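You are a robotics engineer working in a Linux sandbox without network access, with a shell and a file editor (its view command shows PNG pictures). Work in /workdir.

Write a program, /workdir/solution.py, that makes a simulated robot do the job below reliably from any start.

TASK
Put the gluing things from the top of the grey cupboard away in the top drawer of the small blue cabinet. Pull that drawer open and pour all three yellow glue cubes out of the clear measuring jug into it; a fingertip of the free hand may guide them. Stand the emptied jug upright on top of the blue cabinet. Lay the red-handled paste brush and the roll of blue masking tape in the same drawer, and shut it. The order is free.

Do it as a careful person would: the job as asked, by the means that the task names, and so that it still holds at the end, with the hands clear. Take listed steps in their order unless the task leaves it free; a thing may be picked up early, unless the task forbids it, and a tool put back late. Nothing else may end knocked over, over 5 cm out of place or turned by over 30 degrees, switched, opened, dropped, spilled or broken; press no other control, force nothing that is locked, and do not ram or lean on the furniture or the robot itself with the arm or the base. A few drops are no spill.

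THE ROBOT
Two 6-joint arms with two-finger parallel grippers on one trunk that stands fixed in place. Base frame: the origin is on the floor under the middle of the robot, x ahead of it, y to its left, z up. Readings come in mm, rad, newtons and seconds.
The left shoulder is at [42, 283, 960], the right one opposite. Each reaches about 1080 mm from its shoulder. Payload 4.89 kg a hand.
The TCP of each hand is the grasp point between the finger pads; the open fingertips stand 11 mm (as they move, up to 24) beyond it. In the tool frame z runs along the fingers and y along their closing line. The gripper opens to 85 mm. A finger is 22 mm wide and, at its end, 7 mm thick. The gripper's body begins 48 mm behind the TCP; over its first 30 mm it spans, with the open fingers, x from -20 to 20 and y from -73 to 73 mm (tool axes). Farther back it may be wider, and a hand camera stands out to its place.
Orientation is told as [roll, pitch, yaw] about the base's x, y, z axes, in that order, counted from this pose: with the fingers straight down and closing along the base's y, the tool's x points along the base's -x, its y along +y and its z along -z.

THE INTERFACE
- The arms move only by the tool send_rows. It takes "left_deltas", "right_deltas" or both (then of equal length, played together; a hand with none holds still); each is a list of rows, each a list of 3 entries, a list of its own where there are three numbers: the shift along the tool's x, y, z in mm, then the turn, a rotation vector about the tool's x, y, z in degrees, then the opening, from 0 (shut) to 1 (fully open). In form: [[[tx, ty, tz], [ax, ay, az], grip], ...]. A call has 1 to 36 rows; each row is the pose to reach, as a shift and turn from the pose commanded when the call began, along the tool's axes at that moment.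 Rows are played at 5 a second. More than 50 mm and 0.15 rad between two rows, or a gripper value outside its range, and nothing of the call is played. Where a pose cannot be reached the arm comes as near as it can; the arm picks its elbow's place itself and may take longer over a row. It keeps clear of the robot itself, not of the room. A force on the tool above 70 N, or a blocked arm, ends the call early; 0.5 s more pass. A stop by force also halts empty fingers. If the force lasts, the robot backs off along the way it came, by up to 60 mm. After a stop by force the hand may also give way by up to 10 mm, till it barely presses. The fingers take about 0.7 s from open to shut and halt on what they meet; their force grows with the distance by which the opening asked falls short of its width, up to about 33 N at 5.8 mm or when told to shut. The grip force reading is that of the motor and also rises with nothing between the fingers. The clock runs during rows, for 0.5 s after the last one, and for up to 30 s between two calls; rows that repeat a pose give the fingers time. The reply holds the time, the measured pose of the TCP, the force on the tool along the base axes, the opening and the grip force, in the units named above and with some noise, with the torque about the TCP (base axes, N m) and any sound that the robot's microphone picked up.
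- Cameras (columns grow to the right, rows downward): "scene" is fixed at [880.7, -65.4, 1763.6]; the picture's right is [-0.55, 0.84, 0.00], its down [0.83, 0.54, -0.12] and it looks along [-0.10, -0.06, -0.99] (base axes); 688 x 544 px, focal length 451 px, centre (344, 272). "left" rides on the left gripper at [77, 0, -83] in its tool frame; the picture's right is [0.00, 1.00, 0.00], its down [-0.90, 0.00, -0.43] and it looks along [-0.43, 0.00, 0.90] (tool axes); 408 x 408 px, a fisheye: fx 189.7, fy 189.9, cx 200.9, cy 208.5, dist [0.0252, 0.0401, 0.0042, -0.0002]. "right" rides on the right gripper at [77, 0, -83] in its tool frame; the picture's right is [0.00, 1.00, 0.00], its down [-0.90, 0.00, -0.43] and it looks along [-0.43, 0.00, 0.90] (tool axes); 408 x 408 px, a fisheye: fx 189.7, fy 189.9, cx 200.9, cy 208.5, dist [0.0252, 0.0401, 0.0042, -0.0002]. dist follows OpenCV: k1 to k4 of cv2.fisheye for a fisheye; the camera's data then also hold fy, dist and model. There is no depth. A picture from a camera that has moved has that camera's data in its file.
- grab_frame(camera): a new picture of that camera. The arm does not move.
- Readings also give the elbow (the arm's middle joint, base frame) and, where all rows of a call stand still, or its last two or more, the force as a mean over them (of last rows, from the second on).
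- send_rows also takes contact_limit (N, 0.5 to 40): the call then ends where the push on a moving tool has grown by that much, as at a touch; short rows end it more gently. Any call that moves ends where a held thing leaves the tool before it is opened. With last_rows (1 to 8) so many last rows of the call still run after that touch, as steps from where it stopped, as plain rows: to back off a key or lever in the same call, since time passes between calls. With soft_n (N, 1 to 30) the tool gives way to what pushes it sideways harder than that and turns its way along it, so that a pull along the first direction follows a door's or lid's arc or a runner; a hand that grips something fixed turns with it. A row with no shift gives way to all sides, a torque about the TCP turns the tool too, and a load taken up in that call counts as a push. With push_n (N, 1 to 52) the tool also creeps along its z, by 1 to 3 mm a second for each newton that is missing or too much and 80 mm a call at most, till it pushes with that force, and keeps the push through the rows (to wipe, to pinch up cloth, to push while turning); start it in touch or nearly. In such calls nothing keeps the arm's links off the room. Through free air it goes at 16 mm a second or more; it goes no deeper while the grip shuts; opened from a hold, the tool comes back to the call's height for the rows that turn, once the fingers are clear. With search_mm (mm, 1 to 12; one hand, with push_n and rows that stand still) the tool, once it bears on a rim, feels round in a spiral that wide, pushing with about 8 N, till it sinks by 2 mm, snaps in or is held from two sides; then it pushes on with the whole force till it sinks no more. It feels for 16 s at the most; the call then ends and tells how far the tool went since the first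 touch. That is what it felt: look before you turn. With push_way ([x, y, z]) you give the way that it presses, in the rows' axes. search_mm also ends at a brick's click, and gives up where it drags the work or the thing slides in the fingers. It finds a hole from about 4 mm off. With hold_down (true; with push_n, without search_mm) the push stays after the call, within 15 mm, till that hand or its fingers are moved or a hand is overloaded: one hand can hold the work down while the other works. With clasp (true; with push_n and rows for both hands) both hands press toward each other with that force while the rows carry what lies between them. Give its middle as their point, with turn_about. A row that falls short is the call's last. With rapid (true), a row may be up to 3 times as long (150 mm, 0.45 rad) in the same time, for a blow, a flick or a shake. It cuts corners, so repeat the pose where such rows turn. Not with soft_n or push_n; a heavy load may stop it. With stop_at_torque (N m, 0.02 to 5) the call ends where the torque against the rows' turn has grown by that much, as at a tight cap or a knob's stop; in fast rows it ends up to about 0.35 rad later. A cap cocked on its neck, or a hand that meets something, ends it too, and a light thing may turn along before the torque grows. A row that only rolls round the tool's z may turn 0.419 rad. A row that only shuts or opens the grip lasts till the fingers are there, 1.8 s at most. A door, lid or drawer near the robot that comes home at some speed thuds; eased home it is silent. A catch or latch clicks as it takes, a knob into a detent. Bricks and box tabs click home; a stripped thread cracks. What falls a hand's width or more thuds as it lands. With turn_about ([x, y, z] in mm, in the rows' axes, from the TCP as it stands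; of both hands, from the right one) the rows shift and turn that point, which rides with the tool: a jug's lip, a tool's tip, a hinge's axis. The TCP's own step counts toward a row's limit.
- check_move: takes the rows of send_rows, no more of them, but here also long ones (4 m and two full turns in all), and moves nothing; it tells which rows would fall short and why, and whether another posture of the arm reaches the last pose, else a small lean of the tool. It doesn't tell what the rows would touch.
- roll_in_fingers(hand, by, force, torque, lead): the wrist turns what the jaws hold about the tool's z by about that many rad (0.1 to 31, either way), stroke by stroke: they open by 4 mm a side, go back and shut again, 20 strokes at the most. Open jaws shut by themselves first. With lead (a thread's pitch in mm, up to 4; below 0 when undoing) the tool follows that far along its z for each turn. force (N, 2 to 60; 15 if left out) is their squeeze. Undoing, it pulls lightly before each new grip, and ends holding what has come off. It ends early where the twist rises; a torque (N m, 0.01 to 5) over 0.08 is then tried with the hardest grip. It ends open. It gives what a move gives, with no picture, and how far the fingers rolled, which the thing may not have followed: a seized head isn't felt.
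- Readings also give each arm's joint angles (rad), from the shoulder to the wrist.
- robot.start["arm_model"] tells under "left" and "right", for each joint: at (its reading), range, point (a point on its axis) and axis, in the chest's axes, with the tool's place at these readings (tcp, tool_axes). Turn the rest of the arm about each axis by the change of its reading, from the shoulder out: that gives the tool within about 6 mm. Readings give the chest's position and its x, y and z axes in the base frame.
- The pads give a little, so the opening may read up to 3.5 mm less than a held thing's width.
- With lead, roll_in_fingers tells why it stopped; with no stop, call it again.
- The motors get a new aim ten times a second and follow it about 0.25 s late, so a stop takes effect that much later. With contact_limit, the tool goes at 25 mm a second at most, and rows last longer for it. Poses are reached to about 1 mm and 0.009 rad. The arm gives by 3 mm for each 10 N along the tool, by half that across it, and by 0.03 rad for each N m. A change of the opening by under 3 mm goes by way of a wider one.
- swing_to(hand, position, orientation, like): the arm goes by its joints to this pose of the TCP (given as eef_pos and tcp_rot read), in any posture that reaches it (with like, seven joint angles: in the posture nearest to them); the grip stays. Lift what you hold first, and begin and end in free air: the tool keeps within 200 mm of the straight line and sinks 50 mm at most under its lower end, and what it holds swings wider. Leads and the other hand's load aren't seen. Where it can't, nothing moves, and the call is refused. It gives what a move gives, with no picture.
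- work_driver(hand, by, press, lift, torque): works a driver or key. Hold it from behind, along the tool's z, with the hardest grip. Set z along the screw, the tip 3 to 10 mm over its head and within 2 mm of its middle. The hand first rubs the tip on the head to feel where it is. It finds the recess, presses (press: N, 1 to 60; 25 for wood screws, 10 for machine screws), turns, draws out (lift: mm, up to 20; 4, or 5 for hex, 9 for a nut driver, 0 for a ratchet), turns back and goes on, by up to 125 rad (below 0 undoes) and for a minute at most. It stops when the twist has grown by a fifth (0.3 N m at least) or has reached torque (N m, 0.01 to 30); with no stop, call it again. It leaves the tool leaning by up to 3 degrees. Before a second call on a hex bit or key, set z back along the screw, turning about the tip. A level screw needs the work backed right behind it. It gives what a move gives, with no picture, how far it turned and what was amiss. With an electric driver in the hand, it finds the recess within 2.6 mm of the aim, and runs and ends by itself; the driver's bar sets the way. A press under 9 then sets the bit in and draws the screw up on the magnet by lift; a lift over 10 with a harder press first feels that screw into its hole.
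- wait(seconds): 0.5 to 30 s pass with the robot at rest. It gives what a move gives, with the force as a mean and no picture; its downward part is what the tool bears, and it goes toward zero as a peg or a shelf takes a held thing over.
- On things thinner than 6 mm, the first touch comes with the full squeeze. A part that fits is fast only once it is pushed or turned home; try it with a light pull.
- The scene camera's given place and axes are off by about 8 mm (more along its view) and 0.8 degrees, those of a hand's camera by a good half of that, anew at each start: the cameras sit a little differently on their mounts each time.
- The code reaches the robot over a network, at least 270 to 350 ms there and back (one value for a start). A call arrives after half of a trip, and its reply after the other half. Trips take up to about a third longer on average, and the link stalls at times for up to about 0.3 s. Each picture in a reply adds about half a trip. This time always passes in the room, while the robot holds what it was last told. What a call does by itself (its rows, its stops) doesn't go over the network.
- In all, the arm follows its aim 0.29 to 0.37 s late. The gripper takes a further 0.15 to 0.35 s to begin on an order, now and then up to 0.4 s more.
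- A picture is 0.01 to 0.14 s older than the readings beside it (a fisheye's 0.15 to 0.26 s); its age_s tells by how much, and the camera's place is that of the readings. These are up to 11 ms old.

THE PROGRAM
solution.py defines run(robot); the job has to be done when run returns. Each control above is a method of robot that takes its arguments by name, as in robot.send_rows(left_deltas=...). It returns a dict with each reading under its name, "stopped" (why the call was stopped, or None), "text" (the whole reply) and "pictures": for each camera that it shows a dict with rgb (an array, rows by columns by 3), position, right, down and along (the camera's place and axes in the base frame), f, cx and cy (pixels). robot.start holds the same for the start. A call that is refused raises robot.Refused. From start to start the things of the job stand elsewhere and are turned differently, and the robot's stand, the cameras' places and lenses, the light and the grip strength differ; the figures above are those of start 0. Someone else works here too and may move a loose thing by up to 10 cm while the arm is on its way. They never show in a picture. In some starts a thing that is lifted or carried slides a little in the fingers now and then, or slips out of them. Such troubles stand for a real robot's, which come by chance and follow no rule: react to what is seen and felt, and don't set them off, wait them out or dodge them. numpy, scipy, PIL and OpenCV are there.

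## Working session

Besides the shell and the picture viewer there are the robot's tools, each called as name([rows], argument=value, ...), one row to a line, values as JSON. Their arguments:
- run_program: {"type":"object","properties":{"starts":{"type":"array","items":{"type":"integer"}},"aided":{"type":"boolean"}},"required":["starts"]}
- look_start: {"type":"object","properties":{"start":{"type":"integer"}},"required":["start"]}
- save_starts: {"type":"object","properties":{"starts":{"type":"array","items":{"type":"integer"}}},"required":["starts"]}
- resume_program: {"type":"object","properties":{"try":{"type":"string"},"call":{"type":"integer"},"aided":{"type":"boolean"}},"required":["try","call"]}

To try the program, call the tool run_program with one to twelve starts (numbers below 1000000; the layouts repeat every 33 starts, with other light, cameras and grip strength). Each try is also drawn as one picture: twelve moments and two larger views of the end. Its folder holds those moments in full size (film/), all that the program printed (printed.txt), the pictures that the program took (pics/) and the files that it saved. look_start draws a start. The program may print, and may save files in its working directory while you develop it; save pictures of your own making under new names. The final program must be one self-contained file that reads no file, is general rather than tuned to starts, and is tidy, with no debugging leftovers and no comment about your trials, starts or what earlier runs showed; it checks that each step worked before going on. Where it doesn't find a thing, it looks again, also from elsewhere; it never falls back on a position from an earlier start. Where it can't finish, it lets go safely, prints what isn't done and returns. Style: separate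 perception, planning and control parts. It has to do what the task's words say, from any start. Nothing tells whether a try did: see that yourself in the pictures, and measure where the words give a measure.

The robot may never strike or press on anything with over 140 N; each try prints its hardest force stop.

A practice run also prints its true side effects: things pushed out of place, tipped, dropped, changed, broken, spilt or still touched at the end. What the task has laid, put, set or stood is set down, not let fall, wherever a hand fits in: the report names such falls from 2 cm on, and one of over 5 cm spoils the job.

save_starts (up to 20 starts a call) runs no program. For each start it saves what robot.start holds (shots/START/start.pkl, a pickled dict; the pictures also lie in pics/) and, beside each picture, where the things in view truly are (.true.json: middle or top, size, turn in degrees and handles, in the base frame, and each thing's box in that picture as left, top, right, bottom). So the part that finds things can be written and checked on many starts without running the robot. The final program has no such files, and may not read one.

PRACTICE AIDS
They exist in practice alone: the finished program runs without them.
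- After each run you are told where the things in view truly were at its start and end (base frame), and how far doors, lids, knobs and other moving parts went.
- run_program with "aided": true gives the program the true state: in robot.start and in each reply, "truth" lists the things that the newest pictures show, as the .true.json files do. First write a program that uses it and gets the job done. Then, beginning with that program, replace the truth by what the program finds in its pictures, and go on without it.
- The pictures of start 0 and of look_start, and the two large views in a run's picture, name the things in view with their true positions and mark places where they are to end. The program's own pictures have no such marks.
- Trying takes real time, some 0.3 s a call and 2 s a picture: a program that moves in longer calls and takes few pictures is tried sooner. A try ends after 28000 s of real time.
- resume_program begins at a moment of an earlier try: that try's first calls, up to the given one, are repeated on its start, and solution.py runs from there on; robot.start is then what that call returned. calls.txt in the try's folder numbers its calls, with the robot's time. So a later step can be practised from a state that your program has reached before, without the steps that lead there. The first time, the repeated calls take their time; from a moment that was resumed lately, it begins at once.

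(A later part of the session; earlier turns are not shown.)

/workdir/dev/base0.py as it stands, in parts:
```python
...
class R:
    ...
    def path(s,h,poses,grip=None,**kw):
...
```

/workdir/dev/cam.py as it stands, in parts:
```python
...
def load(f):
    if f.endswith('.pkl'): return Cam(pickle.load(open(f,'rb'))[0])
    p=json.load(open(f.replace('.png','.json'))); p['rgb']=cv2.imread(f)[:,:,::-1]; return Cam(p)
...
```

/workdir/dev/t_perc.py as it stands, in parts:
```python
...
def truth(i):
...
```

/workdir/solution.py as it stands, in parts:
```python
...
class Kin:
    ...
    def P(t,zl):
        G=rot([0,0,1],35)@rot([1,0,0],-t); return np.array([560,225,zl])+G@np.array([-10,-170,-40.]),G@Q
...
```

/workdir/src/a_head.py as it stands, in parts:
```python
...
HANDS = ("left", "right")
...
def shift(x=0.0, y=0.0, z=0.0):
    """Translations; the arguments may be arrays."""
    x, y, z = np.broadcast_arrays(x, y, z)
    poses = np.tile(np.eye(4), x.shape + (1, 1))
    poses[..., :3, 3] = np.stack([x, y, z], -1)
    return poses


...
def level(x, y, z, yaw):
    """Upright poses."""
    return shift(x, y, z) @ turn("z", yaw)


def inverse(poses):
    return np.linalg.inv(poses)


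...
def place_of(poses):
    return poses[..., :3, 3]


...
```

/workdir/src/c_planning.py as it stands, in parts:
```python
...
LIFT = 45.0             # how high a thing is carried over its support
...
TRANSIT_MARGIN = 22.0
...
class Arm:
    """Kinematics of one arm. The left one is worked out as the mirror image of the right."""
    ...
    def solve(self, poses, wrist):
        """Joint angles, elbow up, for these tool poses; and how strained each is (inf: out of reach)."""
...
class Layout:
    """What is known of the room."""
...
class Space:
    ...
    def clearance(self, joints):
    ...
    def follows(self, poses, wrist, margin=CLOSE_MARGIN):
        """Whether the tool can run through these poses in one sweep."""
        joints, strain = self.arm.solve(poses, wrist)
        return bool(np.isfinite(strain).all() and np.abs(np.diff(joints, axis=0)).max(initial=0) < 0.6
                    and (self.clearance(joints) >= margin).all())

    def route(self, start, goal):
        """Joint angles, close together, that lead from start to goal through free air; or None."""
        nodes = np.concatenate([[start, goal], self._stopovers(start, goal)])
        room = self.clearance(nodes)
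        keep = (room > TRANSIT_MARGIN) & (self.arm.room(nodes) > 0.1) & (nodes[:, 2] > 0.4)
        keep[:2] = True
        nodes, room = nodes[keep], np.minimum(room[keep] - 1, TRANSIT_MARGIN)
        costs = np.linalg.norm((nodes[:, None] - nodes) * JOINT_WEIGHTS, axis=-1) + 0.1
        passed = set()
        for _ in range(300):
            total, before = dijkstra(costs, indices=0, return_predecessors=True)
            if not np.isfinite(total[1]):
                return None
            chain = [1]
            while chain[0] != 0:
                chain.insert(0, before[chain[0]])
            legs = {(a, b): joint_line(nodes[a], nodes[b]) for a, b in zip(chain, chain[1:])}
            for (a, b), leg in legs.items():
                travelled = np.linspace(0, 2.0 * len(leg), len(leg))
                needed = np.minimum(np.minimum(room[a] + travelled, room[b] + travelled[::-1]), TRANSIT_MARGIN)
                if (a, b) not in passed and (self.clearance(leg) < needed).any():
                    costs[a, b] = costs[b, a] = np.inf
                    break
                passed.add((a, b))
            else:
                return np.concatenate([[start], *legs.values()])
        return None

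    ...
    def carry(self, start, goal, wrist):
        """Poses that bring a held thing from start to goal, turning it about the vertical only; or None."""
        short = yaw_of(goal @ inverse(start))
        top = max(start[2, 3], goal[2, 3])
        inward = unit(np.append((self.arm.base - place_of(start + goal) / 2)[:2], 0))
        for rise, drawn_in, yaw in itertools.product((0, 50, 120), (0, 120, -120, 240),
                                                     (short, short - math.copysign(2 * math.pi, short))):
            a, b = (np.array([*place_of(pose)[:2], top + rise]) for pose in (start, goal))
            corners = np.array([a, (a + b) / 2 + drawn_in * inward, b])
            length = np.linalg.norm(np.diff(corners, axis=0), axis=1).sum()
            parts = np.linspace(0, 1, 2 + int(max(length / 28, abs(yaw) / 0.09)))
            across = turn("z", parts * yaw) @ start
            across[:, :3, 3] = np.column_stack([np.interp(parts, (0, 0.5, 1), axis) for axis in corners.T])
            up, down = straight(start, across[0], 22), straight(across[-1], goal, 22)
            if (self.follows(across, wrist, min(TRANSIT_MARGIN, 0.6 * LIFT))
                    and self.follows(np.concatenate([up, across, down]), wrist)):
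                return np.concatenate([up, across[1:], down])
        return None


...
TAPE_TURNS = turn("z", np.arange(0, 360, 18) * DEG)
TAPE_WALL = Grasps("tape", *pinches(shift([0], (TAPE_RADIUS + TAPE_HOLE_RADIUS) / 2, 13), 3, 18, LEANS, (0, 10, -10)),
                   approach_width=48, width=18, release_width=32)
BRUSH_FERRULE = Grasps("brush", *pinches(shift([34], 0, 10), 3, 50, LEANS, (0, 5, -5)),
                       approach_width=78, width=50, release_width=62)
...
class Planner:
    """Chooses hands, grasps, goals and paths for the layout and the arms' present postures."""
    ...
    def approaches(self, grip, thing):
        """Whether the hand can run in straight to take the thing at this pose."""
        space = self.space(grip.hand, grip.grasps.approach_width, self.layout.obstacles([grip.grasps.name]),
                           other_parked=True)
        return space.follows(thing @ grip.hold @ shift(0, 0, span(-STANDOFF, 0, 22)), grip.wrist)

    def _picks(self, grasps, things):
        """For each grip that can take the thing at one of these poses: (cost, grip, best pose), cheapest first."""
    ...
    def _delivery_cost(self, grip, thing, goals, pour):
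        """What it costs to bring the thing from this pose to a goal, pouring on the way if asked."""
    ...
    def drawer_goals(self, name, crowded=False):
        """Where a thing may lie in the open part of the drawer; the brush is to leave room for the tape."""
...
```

```bash
cd /workdir && sleep 45; tail -n +10 dev/o1.txt; cat > dev/t_dbg.py <<'EOF'
import sys,glob,pickle,json,time; sys.path.insert(0,'dev')
from t_perc import *
exec(open('src/c_planning.py').read())
np.set_printoptions(precision=2,suppress=True,linewidth=200)
for i,G in ((9,BRUSH_FERRULE),(2,TAPE_WALL),(18,TAPE_WALL),(31,TAPE_WALL)):
    d=pickle.load(open(f'shots/{i}/start.pkl','rb')); T=truth(i)
    arms={h:Arm(h,d['arm_model'][h],np.array(d['chest position'])) for h in HANDS}
    L=Layout(T['cab'],things={G.name:T[G.name]}); P=Planner(arms,L,lambda h:arms[h].parked)
    L.opening=300; L.things['jug']=L.cabinet@level(0,0,620,1.4)
    th=T[G.name]; print(i,place_of(inverse(L.cabinet)@th))
    picks=P._picks(G,th@TAPE_TURNS if G is TAPE_WALL else th[None]); print(len(picks))
    goals=P.drawer_goals(G.name)
    for c,g,p in picks[:6]:
        start=shift(0,0,LIFT)@p@g.hold
        print(round(c,2),g.hand,g.wrist,P.approaches(g,p),P._delivery_cost(g,p,goals,False),arms[g.hand].solve(start,g.wrist))
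EOF
python3 dev/t_dbg.py
```

```text
6 drw r-1 300 1s | jug r-1 c1.7 l87 pour(-372,27,150) (0,0,72) 1s | brush r+1 c0.1 l0 (-370,0,-144) 1s | tape NONE 40s
7 drw l-1 300 0s | jug r-1 c1.0 l78 pour(-372,27,150) (0,0,96) 1s | brush r+1 c0.1 l0 (-362,23,-156) 1s | tape r+1 c1.2 l24 (-269,-31,36) 0s
8 drw l-1 300 0s | jug r-1 c1.7 l87 pour(-391,9,135) (-99,-21,84) 1s | brush r+1 c0.2 l0 (-370,8,-144) 1s | tape NONE 31s
9 [  87.68 -647.71  800.  ]
45
0.1 right 1 True inf (array([-1.19,  0.71,  1.3 ,  2.02,  1.57, -0.7 ]), array(0.))
0.5 right 1 True inf (array([-1.24,  0.64,  1.49,  2.28,  1.43, -0.74]), array(0.))
0.51 right 1 True inf (array([-1.16,  0.7 ,  1.35,  2.1 ,  1.64, -0.68]), array(0.))
0.52 right 1 True inf (array([-1.21,  0.73,  1.25,  1.92,  1.51, -0.72]), array(0.))
0.9 right 1 True inf (array([-1.29,  0.6 ,  1.65,  2.55,  1.27, -0.76]), array(0.))
0.91 right 1 True inf (array([-1.21,  0.62,  1.53,  2.37,  1.5 , -0.71]), array(0.))
2 [ 133. -407.  800.]
34
1.7 right 1 True inf (array([-0.04,  1.18,  0.75,  2.55,  1.06, -0.59]), array(0.))
1.7 right 1 True inf (array([-0.02,  1.2 ,  0.73,  2.72,  1.5 , -0.07]), array(0.))
1.73 right 1 True inf (array([-0.04,  1.18,  0.75,  2.55,  1.06,  2.55]), array(0.))
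1.78 right 1 True inf (array([ 0.04,  1.23,  0.56,  2.37,  1.37, -0.3 ]), array(0.2))
1.82 right 1 True inf (array([-0.02,  1.22,  0.56,  2.26,  1.18,  2.51]), array(0.21))
1.83 right 1 True inf (array([0.04, 1.24, 0.55, 2.38, 1.72, 0.22]), array(0.23))
18 [ 130. -462.  800.]
75
0.56 right 1 True inf (array([-0.14,  0.99,  0.83,  1.92,  1.39, -1.04]), array(0.))
0.57 right 1 True inf (array([-0.18,  1.05,  0.73,  1.99,  1.54, -0.14]), array(0.))
0.57 right 1 True inf (array([-0.1 ,  1.  ,  0.81,  1.95,  1.73, -2.28]), array(0.))
0.58 right 1 True inf (array([-0.17,  1.  ,  0.77,  1.82,  1.36,  1.76]), array(0.))
0.74 right 1 True inf (array([-0.12,  1.06,  0.65,  1.71,  1.57, -1.66]), array(0.))
0.76 right 1 True inf (array([-0.12,  1.06,  0.65,  1.71,  1.57,  1.48]), array(0.))
31 [ 132.94 -405.88  800.  ]
106
0.07 right 1 True inf (array([-0.79,  0.43,  1.77,  2.2 ,  1.57, -1.26]), array(0.))
0.08 right 1 True inf (array([-0.88,  0.5 ,  1.66,  2.16,  1.57, -0.1 ]), array(0.))
0.47 right 1 True inf (array([-0.84,  0.39,  1.88,  2.39,  1.4 , -0.99]), array(0.))
0.47 right 1 True inf (array([-0.92,  0.49,  1.73,  2.38,  1.43, -0.76]), array(0.))
0.48 right 1 True inf (array([-0.7 ,  0.48,  1.67,  2.08,  1.76, -1.17]), array(0.))
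0.48 right 1 True inf (array([-0.92,  0.43,  1.75,  2.09,  1.38,  1.11]), array(0.))
```

```bash
cd /workdir && python3 - <<'EOF'
s=open('src/c_planning.py').read()
s=s.replace('''    def route(self, start, goal):''','''    def crosses(self, joints):
        """Whether a path keeps well clear of things, but for its ends, which may be near them."""
        room, gained = self.clearance(joints), 2.0 * np.arange(len(joints))
        return bool((room + 1 >= np.minimum(np.minimum(room[0] + gained, room[-1] + gained[::-1]), TRANSIT_MARGIN)).all())

    def route(self, start, goal):''')
s=s.replace('''        room = self.clearance(nodes)
        keep = (room > TRANSIT_MARGIN) & (self.arm.room(nodes) > 0.1) & (nodes[:, 2] > 0.4)
        keep[:2] = True
        nodes, room = nodes[keep], np.minimum(room[keep] - 1, TRANSIT_MARGIN)
''','''        keep = (self.clearance(nodes) > TRANSIT_MARGIN) & (self.arm.room(nodes) > 0.1) & (nodes[:, 2] > 0.4)
        keep[:2] = True
        nodes = nodes[keep]
''')
s=s.replace('''                travelled = np.linspace(0, 2.0 * len(leg), len(leg))
                needed = np.minimum(np.minimum(room[a] + travelled, room[b] + travelled[::-1]), TRANSIT_MARGIN)
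                if (a, b) not in passed and (self.clearance(leg) < needed).any():
''','''                if (a, b) not in passed and not self.crosses(np.concatenate([[nodes[a]], leg])):
''')
s=s.replace('''            if (self.follows(across, wrist, min(TRANSIT_MARGIN, 0.6 * LIFT))
                    and self.follows(np.concatenate([up, across, down]), wrist)):
                return np.concatenate([up, across[1:], down])''','''            path = np.concatenate([up, across[1:], down])
            if self.follows(path, wrist) and self.crosses(self.arm.solve(across, wrist)[0]):
                return path''')
s=s.replace('''        return bool(np.isfinite(strain).all() and''','''        return bool(np.isfinite(strain).all() and''')
open('src/c_planning.py','w').write(s)
EOF
export OMP_NUM_THREADS=1 OPENBLAS_NUM_THREADS=1; (timeout 500 python3 dev/t_plan.py 9 2 6 8 10 11 12 109 124 115 108 102 106 113 119 > dev/o1.txt 2>&1 &) ; timeout 500 python3 dev/t_plan.py 18 31 13 14 131 125 126 116 128 130 105 100 132 121 > dev/o2.txt 2>&1; sleep 20; cat dev/o1.txt dev/o2.txt
```

```text
9 drw r-1 300 0s | jug r+1 c1.3 l0 (-8,-338,-105) > r-1 c1.1 l87 pour(-294,45,-45) (-0,0,-60) 6s | brush r+1 c0.5 l0 (-323,0,36) 2s | tape r+1 c0.8 l0 (-416,31,-54) 1s
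2 drw l-1 300 0s | jug r-1 c1.4 l78 pour(-391,9,135) (-50,0,108) 1s | brush r+1 c0.1 l0 (-346,-39,162) 1s | tape r+1 c2.0 l45 (-277,31,72) 0s
6 drw r-1 300 1s | jug r-1 c1.7 l87 pour(-372,27,150) (0,0,72) 1s | brush r+1 c0.1 l0 (-370,0,-144) 1s | tape r+1 c0.8 l12 (-269,-31,72) 0s
8 drw l-1 300 0s | jug r-1 c1.7 l87 pour(-391,9,135) (-99,-21,84) 1s | brush r+1 c0.2 l0 (-370,8,-144) 1s | tape r+1 c1.8 l35 (-269,-31,18) 0s
10 drw l-1 300 0s | jug r-1 c0.6 l87 pour(-391,9,135) (0,0,72) 1s | brush r+1 c0.7 l12 (-315,0,-36) 1s | tape r+1 c1.4 l24 (-416,-31,-108) 0s
11 drw l-1 300 0s | jug r-1 c1.7 l87 pour(-391,9,135) (-99,-21,84) 1s | brush r+1 c0.9 l12 (-323,39,-162) 1s | tape r+1 c2.0 l24 (-261,-39,36) 0s
12 drw l-1 300 0s | jug r-1 c1.3 l78 pour(-372,27,150) (-25,-21,96) 1s | brush r+1 c0.4 l0 (-377,0,36) 1s | tape r+1 c1.8 l24 (-269,-31,-18) 0s
109 drw r-1 300 0s | jug r-1 c2.6 l68 pour(-372,27,150) (-0,0,96) 2s | brush r+1 c0.2 l0 (-377,0,36) 1s | tape r+1 c0.9 l0 (-269,-31,90) 1s
124 drw l-1 240 6s | jug r+1 c2.4 l0 (-96,-298,-45) > l+1 c2.2 l87 pour(-351,27,-105) (0,-21,-36) 7s | brush r+1 c2.9 l0 (-309,-8,144) 0s | tape r+1 c3.0 l0 (-261,39,72) CROWDED 0s
115 drw l+1 300 0s | jug r+1 c2.8 l30 (-140,-338,90) > l-1 c1.1 l87 pour(-294,-27,75) (0,0,72) 2s | brush r+1 c4.3 l45 (-140,-378,105) > l+1 c1.2 l24 (-354,-39,18) 3s | tape NONE 1s
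108 drw l-1 300 0s | jug r-1 c1.7 l87 pour(-391,9,135) (-99,-21,84) 1s | brush r+1 c0.2 l0 (-370,8,-144) 1s | tape r+1 c1.5 l35 (-269,-31,18) 0s
102 drw l-1 300 0s | jug r-1 c1.4 l78 pour(-391,9,135) (-50,0,108) 1s | brush r+1 c0.2 l0 (-339,-39,162) 1s | tape r+1 c1.1 l24 (-269,31,54) 0s
106 drw r-1 300 1s | jug r-1 c1.8 l87 pour(-372,27,150) (0,0,72) 1s | brush r+1 c0.1 l0 (-346,23,-156) 1s | tape r+1 c1.0 l12 (-269,-31,90) 0s
113 drw r-1 300 0s | jug r-1 c0.6 l87 pour(-391,9,135) (0,0,72) 0s | brush r+1 c2.2 l12 (-323,-39,162) 1s | tape r+1 c2.3 l24 (-261,23,36) 0s
119 drw r-1 300 1s | jug r-1 c2.2 l87 pour(-372,27,150) (0,0,72) 1s | brush r+1 c0.8 l12 (-339,-39,168) 1s | tape r+1 c0.4 l0 (-269,31,54) 0s
0s
14 drw l-1 300 0s | jug r-1 c1.1 l87 pour(-391,9,135) (0,21,84) 0s | brush r+1 c0.3 l0 (-323,0,-36) 1s | tape r+1 c1.0 l0 (-416,-31,18) 0s
18 drw l-1 300 1s | jug r-1 c1.1 l87 pour(-372,27,150) (0,21,84) 1s | brush r+1 c0.3 l0 (-362,0,-144) 1s | tape r+1 c1.2 l12 (-269,-31,90) 1s
31 drw r-1 300 0s | jug r+1 c1.3 l0 (81,-618,-120) > r-1 c1.1 l87 pour(-294,45,-45) (-0,0,-60) 5s | brush r+1 c0.7 l0 (-308,8,-138) 1s | tape r+1 c0.8 l0 (-416,31,162) 1s
13 drw r-1 300 0s | jug r-1 c0.6 l87 pour(-391,9,135) (0,0,72) 1s | brush r+1 c0.8 l12 (-308,0,144) 1s | tape r+1 c2.2 l35 (-416,-31,-90) 0s
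14 drw l-1 300 0s | jug r-1 c1.1 l87 pour(-391,9,135) (0,21,84) 1s | brush r+1 c0.3 l0 (-323,0,-36) 2s | tape r+1 c1.0 l0 (-416,-31,18) 0s
131 drw r-1 300 0s | jug r+1 c1.3 l0 (81,-538,-120) > r-1 c1.1 l87 pour(-294,45,-45) (-0,0,-60) 5s | brush r+1 c0.4 l0 (-354,39,-18) 1s | tape r+1 c0.6 l0 (-416,-31,18) 1s
125 drw r-1 300 0s | jug r-1 c2.2 l68 pour(-372,27,150) (-0,0,96) 1s | brush r+1 c0.2 l0 (-377,0,36) 1s | tape r+1 c0.9 l0 (-269,-31,-18) 1s
126 drw r-1 300 1s | jug l+1 c2.1 l30 (-140,-378,90) > r-1 c1.1 l87 pour(-274,-27,90) (-0,-0,84) 4s | brush NONE 2s | tape l+1 c0.9 l12 (-339,-23,72) 1s
116 drw l-1 300 0s | jug l-1 c1.1 l87 pour(-294,-27,75) (0,0,72) 2s | brush r+1 c3.2 l24 (-315,-23,-162) 3s | tape r+1 c2.8 l45 (-416,39,126) 0s
128 drw l-1 300 0s | jug r+1 c1.4 l0 (-140,-338,90) > l-1 c1.1 l87 pour(-294,-27,75) (0,0,72) 5s | brush r+1 c2.2 l13 (-315,-23,-156) 3s | tape r+1 c1.4 l12 (-416,31,162) 0s
130 drw l-1 300 0s | jug r+1 c4.5 l78 pour(-391,-9,150) (-124,-21,96) 2s | brush r+1 c0.5 l0 (-362,0,-144) 1s | tape r+1 c1.4 l0 (-277,-39,108) 0s
105 drw l-1 300 1s | jug r+1 c2.2 l0 (81,-298,120) > r-1 c2.3 l87 pour(-274,-27,90) (0,21,84) 9s | brush r+1 c0.2 l0 (-339,-39,18) 1s | tape r+1 c0.5 l0 (-408,31,144) 0s
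100 drw l-1 300 0s | jug r-1 c1.4 l78 pour(-372,27,150) (-25,-21,96) 1s | brush r+1 c0.1 l0 (-346,31,-162) 1s | tape r+1 c1.2 l24 (-269,-31,72) 0s
132 drw l-1 300 0s | jug r-1 c1.7 l87 pour(-391,9,135) (-99,-21,84) 1s | brush r+1 c0.8 l12 (-308,0,144) 1s | tape r+1 c3.0 l35 (-424,-39,-54) 0s
121 drw l-1 300 0s | jug r-1 c2.0 l87 pour(-391,9,135) (-124,-21,96) 1s | brush r+1 c0.2 l0 (-354,23,-156) 1s | tape r+1 c0.8 l12 (-269,-31,54) 0s
```

```bash
cd /workdir && grep -h -i "stop" runs/*/printed.txt | cut -c1-300 | sort | uniq | head -12; head -c 1500 runs/006_start0/calls.txt; echo; python3 - <<'EOF'
import pickle
p,l=pickle.load(open('runs/006_start0/a3.pkl','rb'))
print(l['text']); print(l.keys()); print({k:v for k,v in p.items() if k!='rgb'})
for t in l.get('truth',[]): print(t)
import json
for t in json.load(open('shots/0/pics/000_scene.true.json'))['things']: print(t)
EOF
```

```text
STOP stopped in row 2 (left hand): the force on the tool changed by as much as was asked; the commanded pose now lies on the row's line, as far along as the tool got
STOP stopped in row 2 (right hand): the force on the tool changed by as much as was asked; the commanded pose now lies on the row's line, as far along as the tool got
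STOP stopped in row 3 (right hand): the arm was blocked (forearm on something outside); the commanded pose is now the measured one
STOP stopped in row 3 (right hand): the arm was blocked; the commanded pose is now the measured one
STOP stopped in row 4 (left hand): the force on the tool changed by as much as was asked; the commanded pose now lies on the row's line, as far along as the tool got
STOP stopped in row 4 (right hand): the arm was blocked; the commanded pose is now the measured one
STOP stopped in row 4 (right hand): the force on the tool passed its limit at 70 N (the readings are from after the stop); the commanded pose is now the measured one
dict_keys(['stopped', 'text', 't', 'left_eef_pos', 'left_tcp_rot', 'left_contact_force', 'left_wrist_torque', 'left_grip_width', 'left_gripper_force', 'left_joint angles', 'left_elbow', 'right_eef_pos', 'right_tcp_rot', 'right_contact_force', 'right_wrist_torque', 'right_grip_width', 'right_gripper_
1 4.2 s send_rows
2 4.6 s grab_frame
3 6.9 s send_rows
4 7.2 s grab_frame
5 10.7 s send_rows
6 11.1 s grab_frame
7 13.1 s send_rows
8 13.4 s grab_frame
9 15.6 s send_rows
10 17.2 s send_rows
11 18.9 s send_rows
12 20.5 s send_rows
13 22.1 s send_rows
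14 23.8 s send_rows
15 25.4 s send_rows
16 27.1 s send_rows
17 27.5 s grab_frame
18 29.3 s send_rows
19 30.6 s send_rows
20 32.4 s send_rows
21 34.1 s send_rows
22 38.3 s send_rows
23 38.7 s grab_frame
24 40.8 s send_rows
25 41.2 s grab_frame
26 43.0 s send_rows
27 45.2 s send_rows
28 45.6 s grab_frame
29 48.3 s send_rows
30 51.3 s send_rows
31 50.4 s grab_frame
32 52.6 s send_rows
33 57.5 s swing_to
34 57.9 s grab_frame
35 60.2 s send_rows
36 60.5 s grab_frame
37 62.4 s send_rows
38 62.8 s grab_frame
39 66.0 s send_rows
40 66.3 s grab_frame
41 68.2 s send_rows
42 68.5 s grab_frame
43 70.6 s send_rows
44 72.5 s wait
45 72.8 s grab_frame
46 75.3 s send_rows
47 78.1 s send_rows
48 80.8 s send_rows
49 85.0 s send_rows
50 85.4 s grab_frame
51 88.4 s send_rows
52 88.8 s grab_frame
53 91.1 s send_rows
54 91.4 s grab_frame
55 92.0 s grab_frame
56 93.9 s send_rows
57 94.3 s grab_frame
58 96.3 s send_rows
59 96.7 s grab_frame
60 98.5 s send_rows
61 98.9 s grab_frame
62 99.5 s grab_frame
63 101.7 s send_rows
64 102.1 s grab_frame
65 104.3 s send_rows
66 104.7 s grab_frame
67 107.0 s send_rows
68 107.4 s grab_frame
69 107.9 s grab_frame
70 110.3 s send_rows
71 112.7 s send_rows
72 114.9 s send_rows
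73 117.4 s send_rows
74 118.9 s send_rows

t: 68.2
left_eef_pos: [450.4, 601.9, 999.2]
left_tcp_rot: [0.002, -0.002, 0.0]
left_contact_force: [-0.9, 0.3, 1.4]
left_mean force: [-0.1, 0.01, -0.07]
left_wrist_torque: [-0.02, 0.0, 0.0]
left_grip_width: 85.0
left_gripper_force: 0.1
left_joint angles: [-0.752, -0.136, 0.0, 2.072, 1.939, 1.571, -0.75]
left_elbow: [22.7, 373.5, 1379.4]
right_eef_pos: [843.2, -245.6, 905.8]
right_tcp_rot: [-0.166, 1.487, 2.981]
right_contact_force: [0.6, 0.1, 1.3]
right_mean force: [-0.12, 0.41, 0.74]
right_wrist_torque: [0.32, -0.01, 0.01]
right_grip_width: 10.0
right_gripper_force: 32.5
right_joint angles: [0.072, 0.689, 0.0, 1.614, 0.651, -1.637, 0.019]
right_elbow: [329.5, -396.4, 1287.3]
right joints allow a turn about the tool's z of: [2.967, -2.967]
chest position: [0.1, 0.1, 959.9]
chest axes: [[1.0, 0.0, 0.0], [0.0, 1.0, 0.0], [0.0, 0.0, 1.0]]
dict_keys(['stopped', 'text', 't', 'left_eef_pos', 'left_tcp_rot', 'left_contact_force', 'left_mean force', 'left_wrist_torque', 'left_grip_width', 'left_gripper_force', 'left_joint angles', 'left_elbow', 'right_eef_pos', 'right_tcp_rot', 'right_contact_force', 'right_mean force', 'right_wrist_torque', 'right_grip_width', 'right_gripper_force', 'right_joint angles', 'right_elbow', "right joints allow a turn about the tool's z of", 'chest position', 'chest axes', 'truth'])
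{'position': array([ 767.6, -247.7,  989.9]), 'right': array([ 0.0028, -0.9999, -0.0118]), 'down': array([-0.5027,  0.0087, -0.8644]), 'along': array([ 0.8645,  0.0084, -0.5026]), 'f': 189.7, 'cx': 200.9, 'cy': 208.5, 'fy': 189.9, 'dist': array([ 0.0252,  0.0401,  0.0042, -0.0002]), 'model': 'fisheye', 'age_s': 0.213}
{'name': 'top drawer', 'centre': [508.0, 220.0, 537.0], 'handles': [[350.0, 220.0, 552.0]], 'moves': 'slides', 'axis': [-1.0, 0.0, 0.0], 'now': 305.1, 'shut_open': [0.0, 315.0]}
{'name': 'measuring jug', 'centre': [854.0, -164.0, 873.0], 'size': [173.0, 120.0, 145.0], 'yaw': -90.0, 'tilt': 0, 'foot_top_z': [800.0, 945.0], 'handles': [[854.0, -245.0, 880.0]]}
{'name': 'top drawer inside', 'top': [581.0, 220.0, 516.0], 'size': [200.0, 342.0], 'yaw': -90.0}
{'name': 'jelly glue cube', 'centre': [842.0, -130.0, 816.0], 'size': [32.0, 32.0, 24.0], 'yaw': 90.0, 'tilt': 0, 'foot_top_z': [804.0, 828.0]}
{'name': 'jelly glue cube', 'centre': [842.0, -170.0, 816.0], 'size': [32.0, 32.0, 24.0], 'yaw': 90.0, 'tilt': 0, 'foot_top_z': [804.0, 828.0]}
{'name': 'jelly glue cube', 'centre': [878.0, -150.0, 816.0], 'size': [32.0, 32.0, 24.0], 'yaw': 90.0, 'tilt': 0, 'foot_top_z': [804.0, 828.0]}
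{'name': 'drawer cabinet top', 'top': [895.0, 220.0, 620.0], 'size': [256.0, 376.0], 'yaw': -90.0}
{'name': 'paste brush', 'centre': [860.0, -438.0, 808.0], 'size': [220.0, 51.0, 17.0], 'yaw': -167.0, 'tilt': 0, 'foot_top_z': [800.0, 817.0], 'handles': [[923.0, -423.0, 808.0]]}
{'name': 'masking tape', 'centre': [1019.0, -277.0, 812.0], 'size': [112.0, 112.0, 25.0], 'yaw': 149.0, 'tilt': 0, 'foot_top_z': [800.0, 825.0]}
{'name': 'chipboard offcut', 'centre': [984.0, -635.0, 806.0], 'size': [30.0, 70.0, 4.0], 'yaw': 97.0, 'tilt': 0, 'foot_top_z': [804.0, 808.0]}
{'name': 'top drawer', 'centre': [813.0, 220.0, 537.0], 'handles': [[655.0, 220.0, 552.0]], 'moves': 'slides', 'axis': [-1.0, 0.0, 0.0], 'now': 0.0, 'shut_open': [0.0, 315.0], 'box': [454, 306, 493, 336]}
{'name': 'measuring jug', 'centre': [854.0, -165.0, 872.0], 'size': [173.0, 120.0, 145.0], 'yaw': -90.0, 'tilt': 0, 'foot_top_z': [800.0, 945.0], 'handles': [[854.0, -245.0, 880.0]], 'box': [268, 255, 347, 320]}
{'name': 'jelly glue cube', 'centre': [842.0, -130.0, 816.0], 'size': [32.0, 32.0, 24.0], 'yaw': 90.0, 'tilt': 0, 'foot_top_z': [804.0, 828.0], 'box': [318, 283, 338, 303]}
{'name': 'jelly glue cube', 'centre': [842.0, -170.0, 816.0], 'size': [32.0, 32.0, 24.0], 'yaw': 90.0, 'tilt': 0, 'foot_top_z': [804.0, 828.0], 'box': [303, 273, 323, 293]}
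{'name': 'jelly glue cube', 'centre': [878.0, -150.0, 816.0], 'size': [32.0, 32.0, 24.0], 'yaw': 90.0, 'tilt': 0, 'foot_top_z': [804.0, 828.0], 'box': [301, 292, 321, 312]}
{'name': 'drawer cabinet top', 'top': [895.0, 220.0, 620.0], 'size': [256.0, 376.0], 'yaw': -90.0}
{'name': 'paste brush', 'centre': [860.0, -438.0, 808.0], 'size': [220.0, 51.0, 17.0], 'yaw': -167.0, 'tilt': 0, 'foot_top_z': [800.0, 817.0], 'handles': [[923.0, -423.0, 808.0]], 'box': [183, 173, 236, 272]}
{'name': 'masking tape', 'centre': [1019.0, -277.0, 812.0], 'size': [112.0, 112.0, 25.0], 'yaw': 149.0, 'tilt': 0, 'foot_top_z': [800.0, 825.0], 'box': [196, 298, 252, 352]}
```

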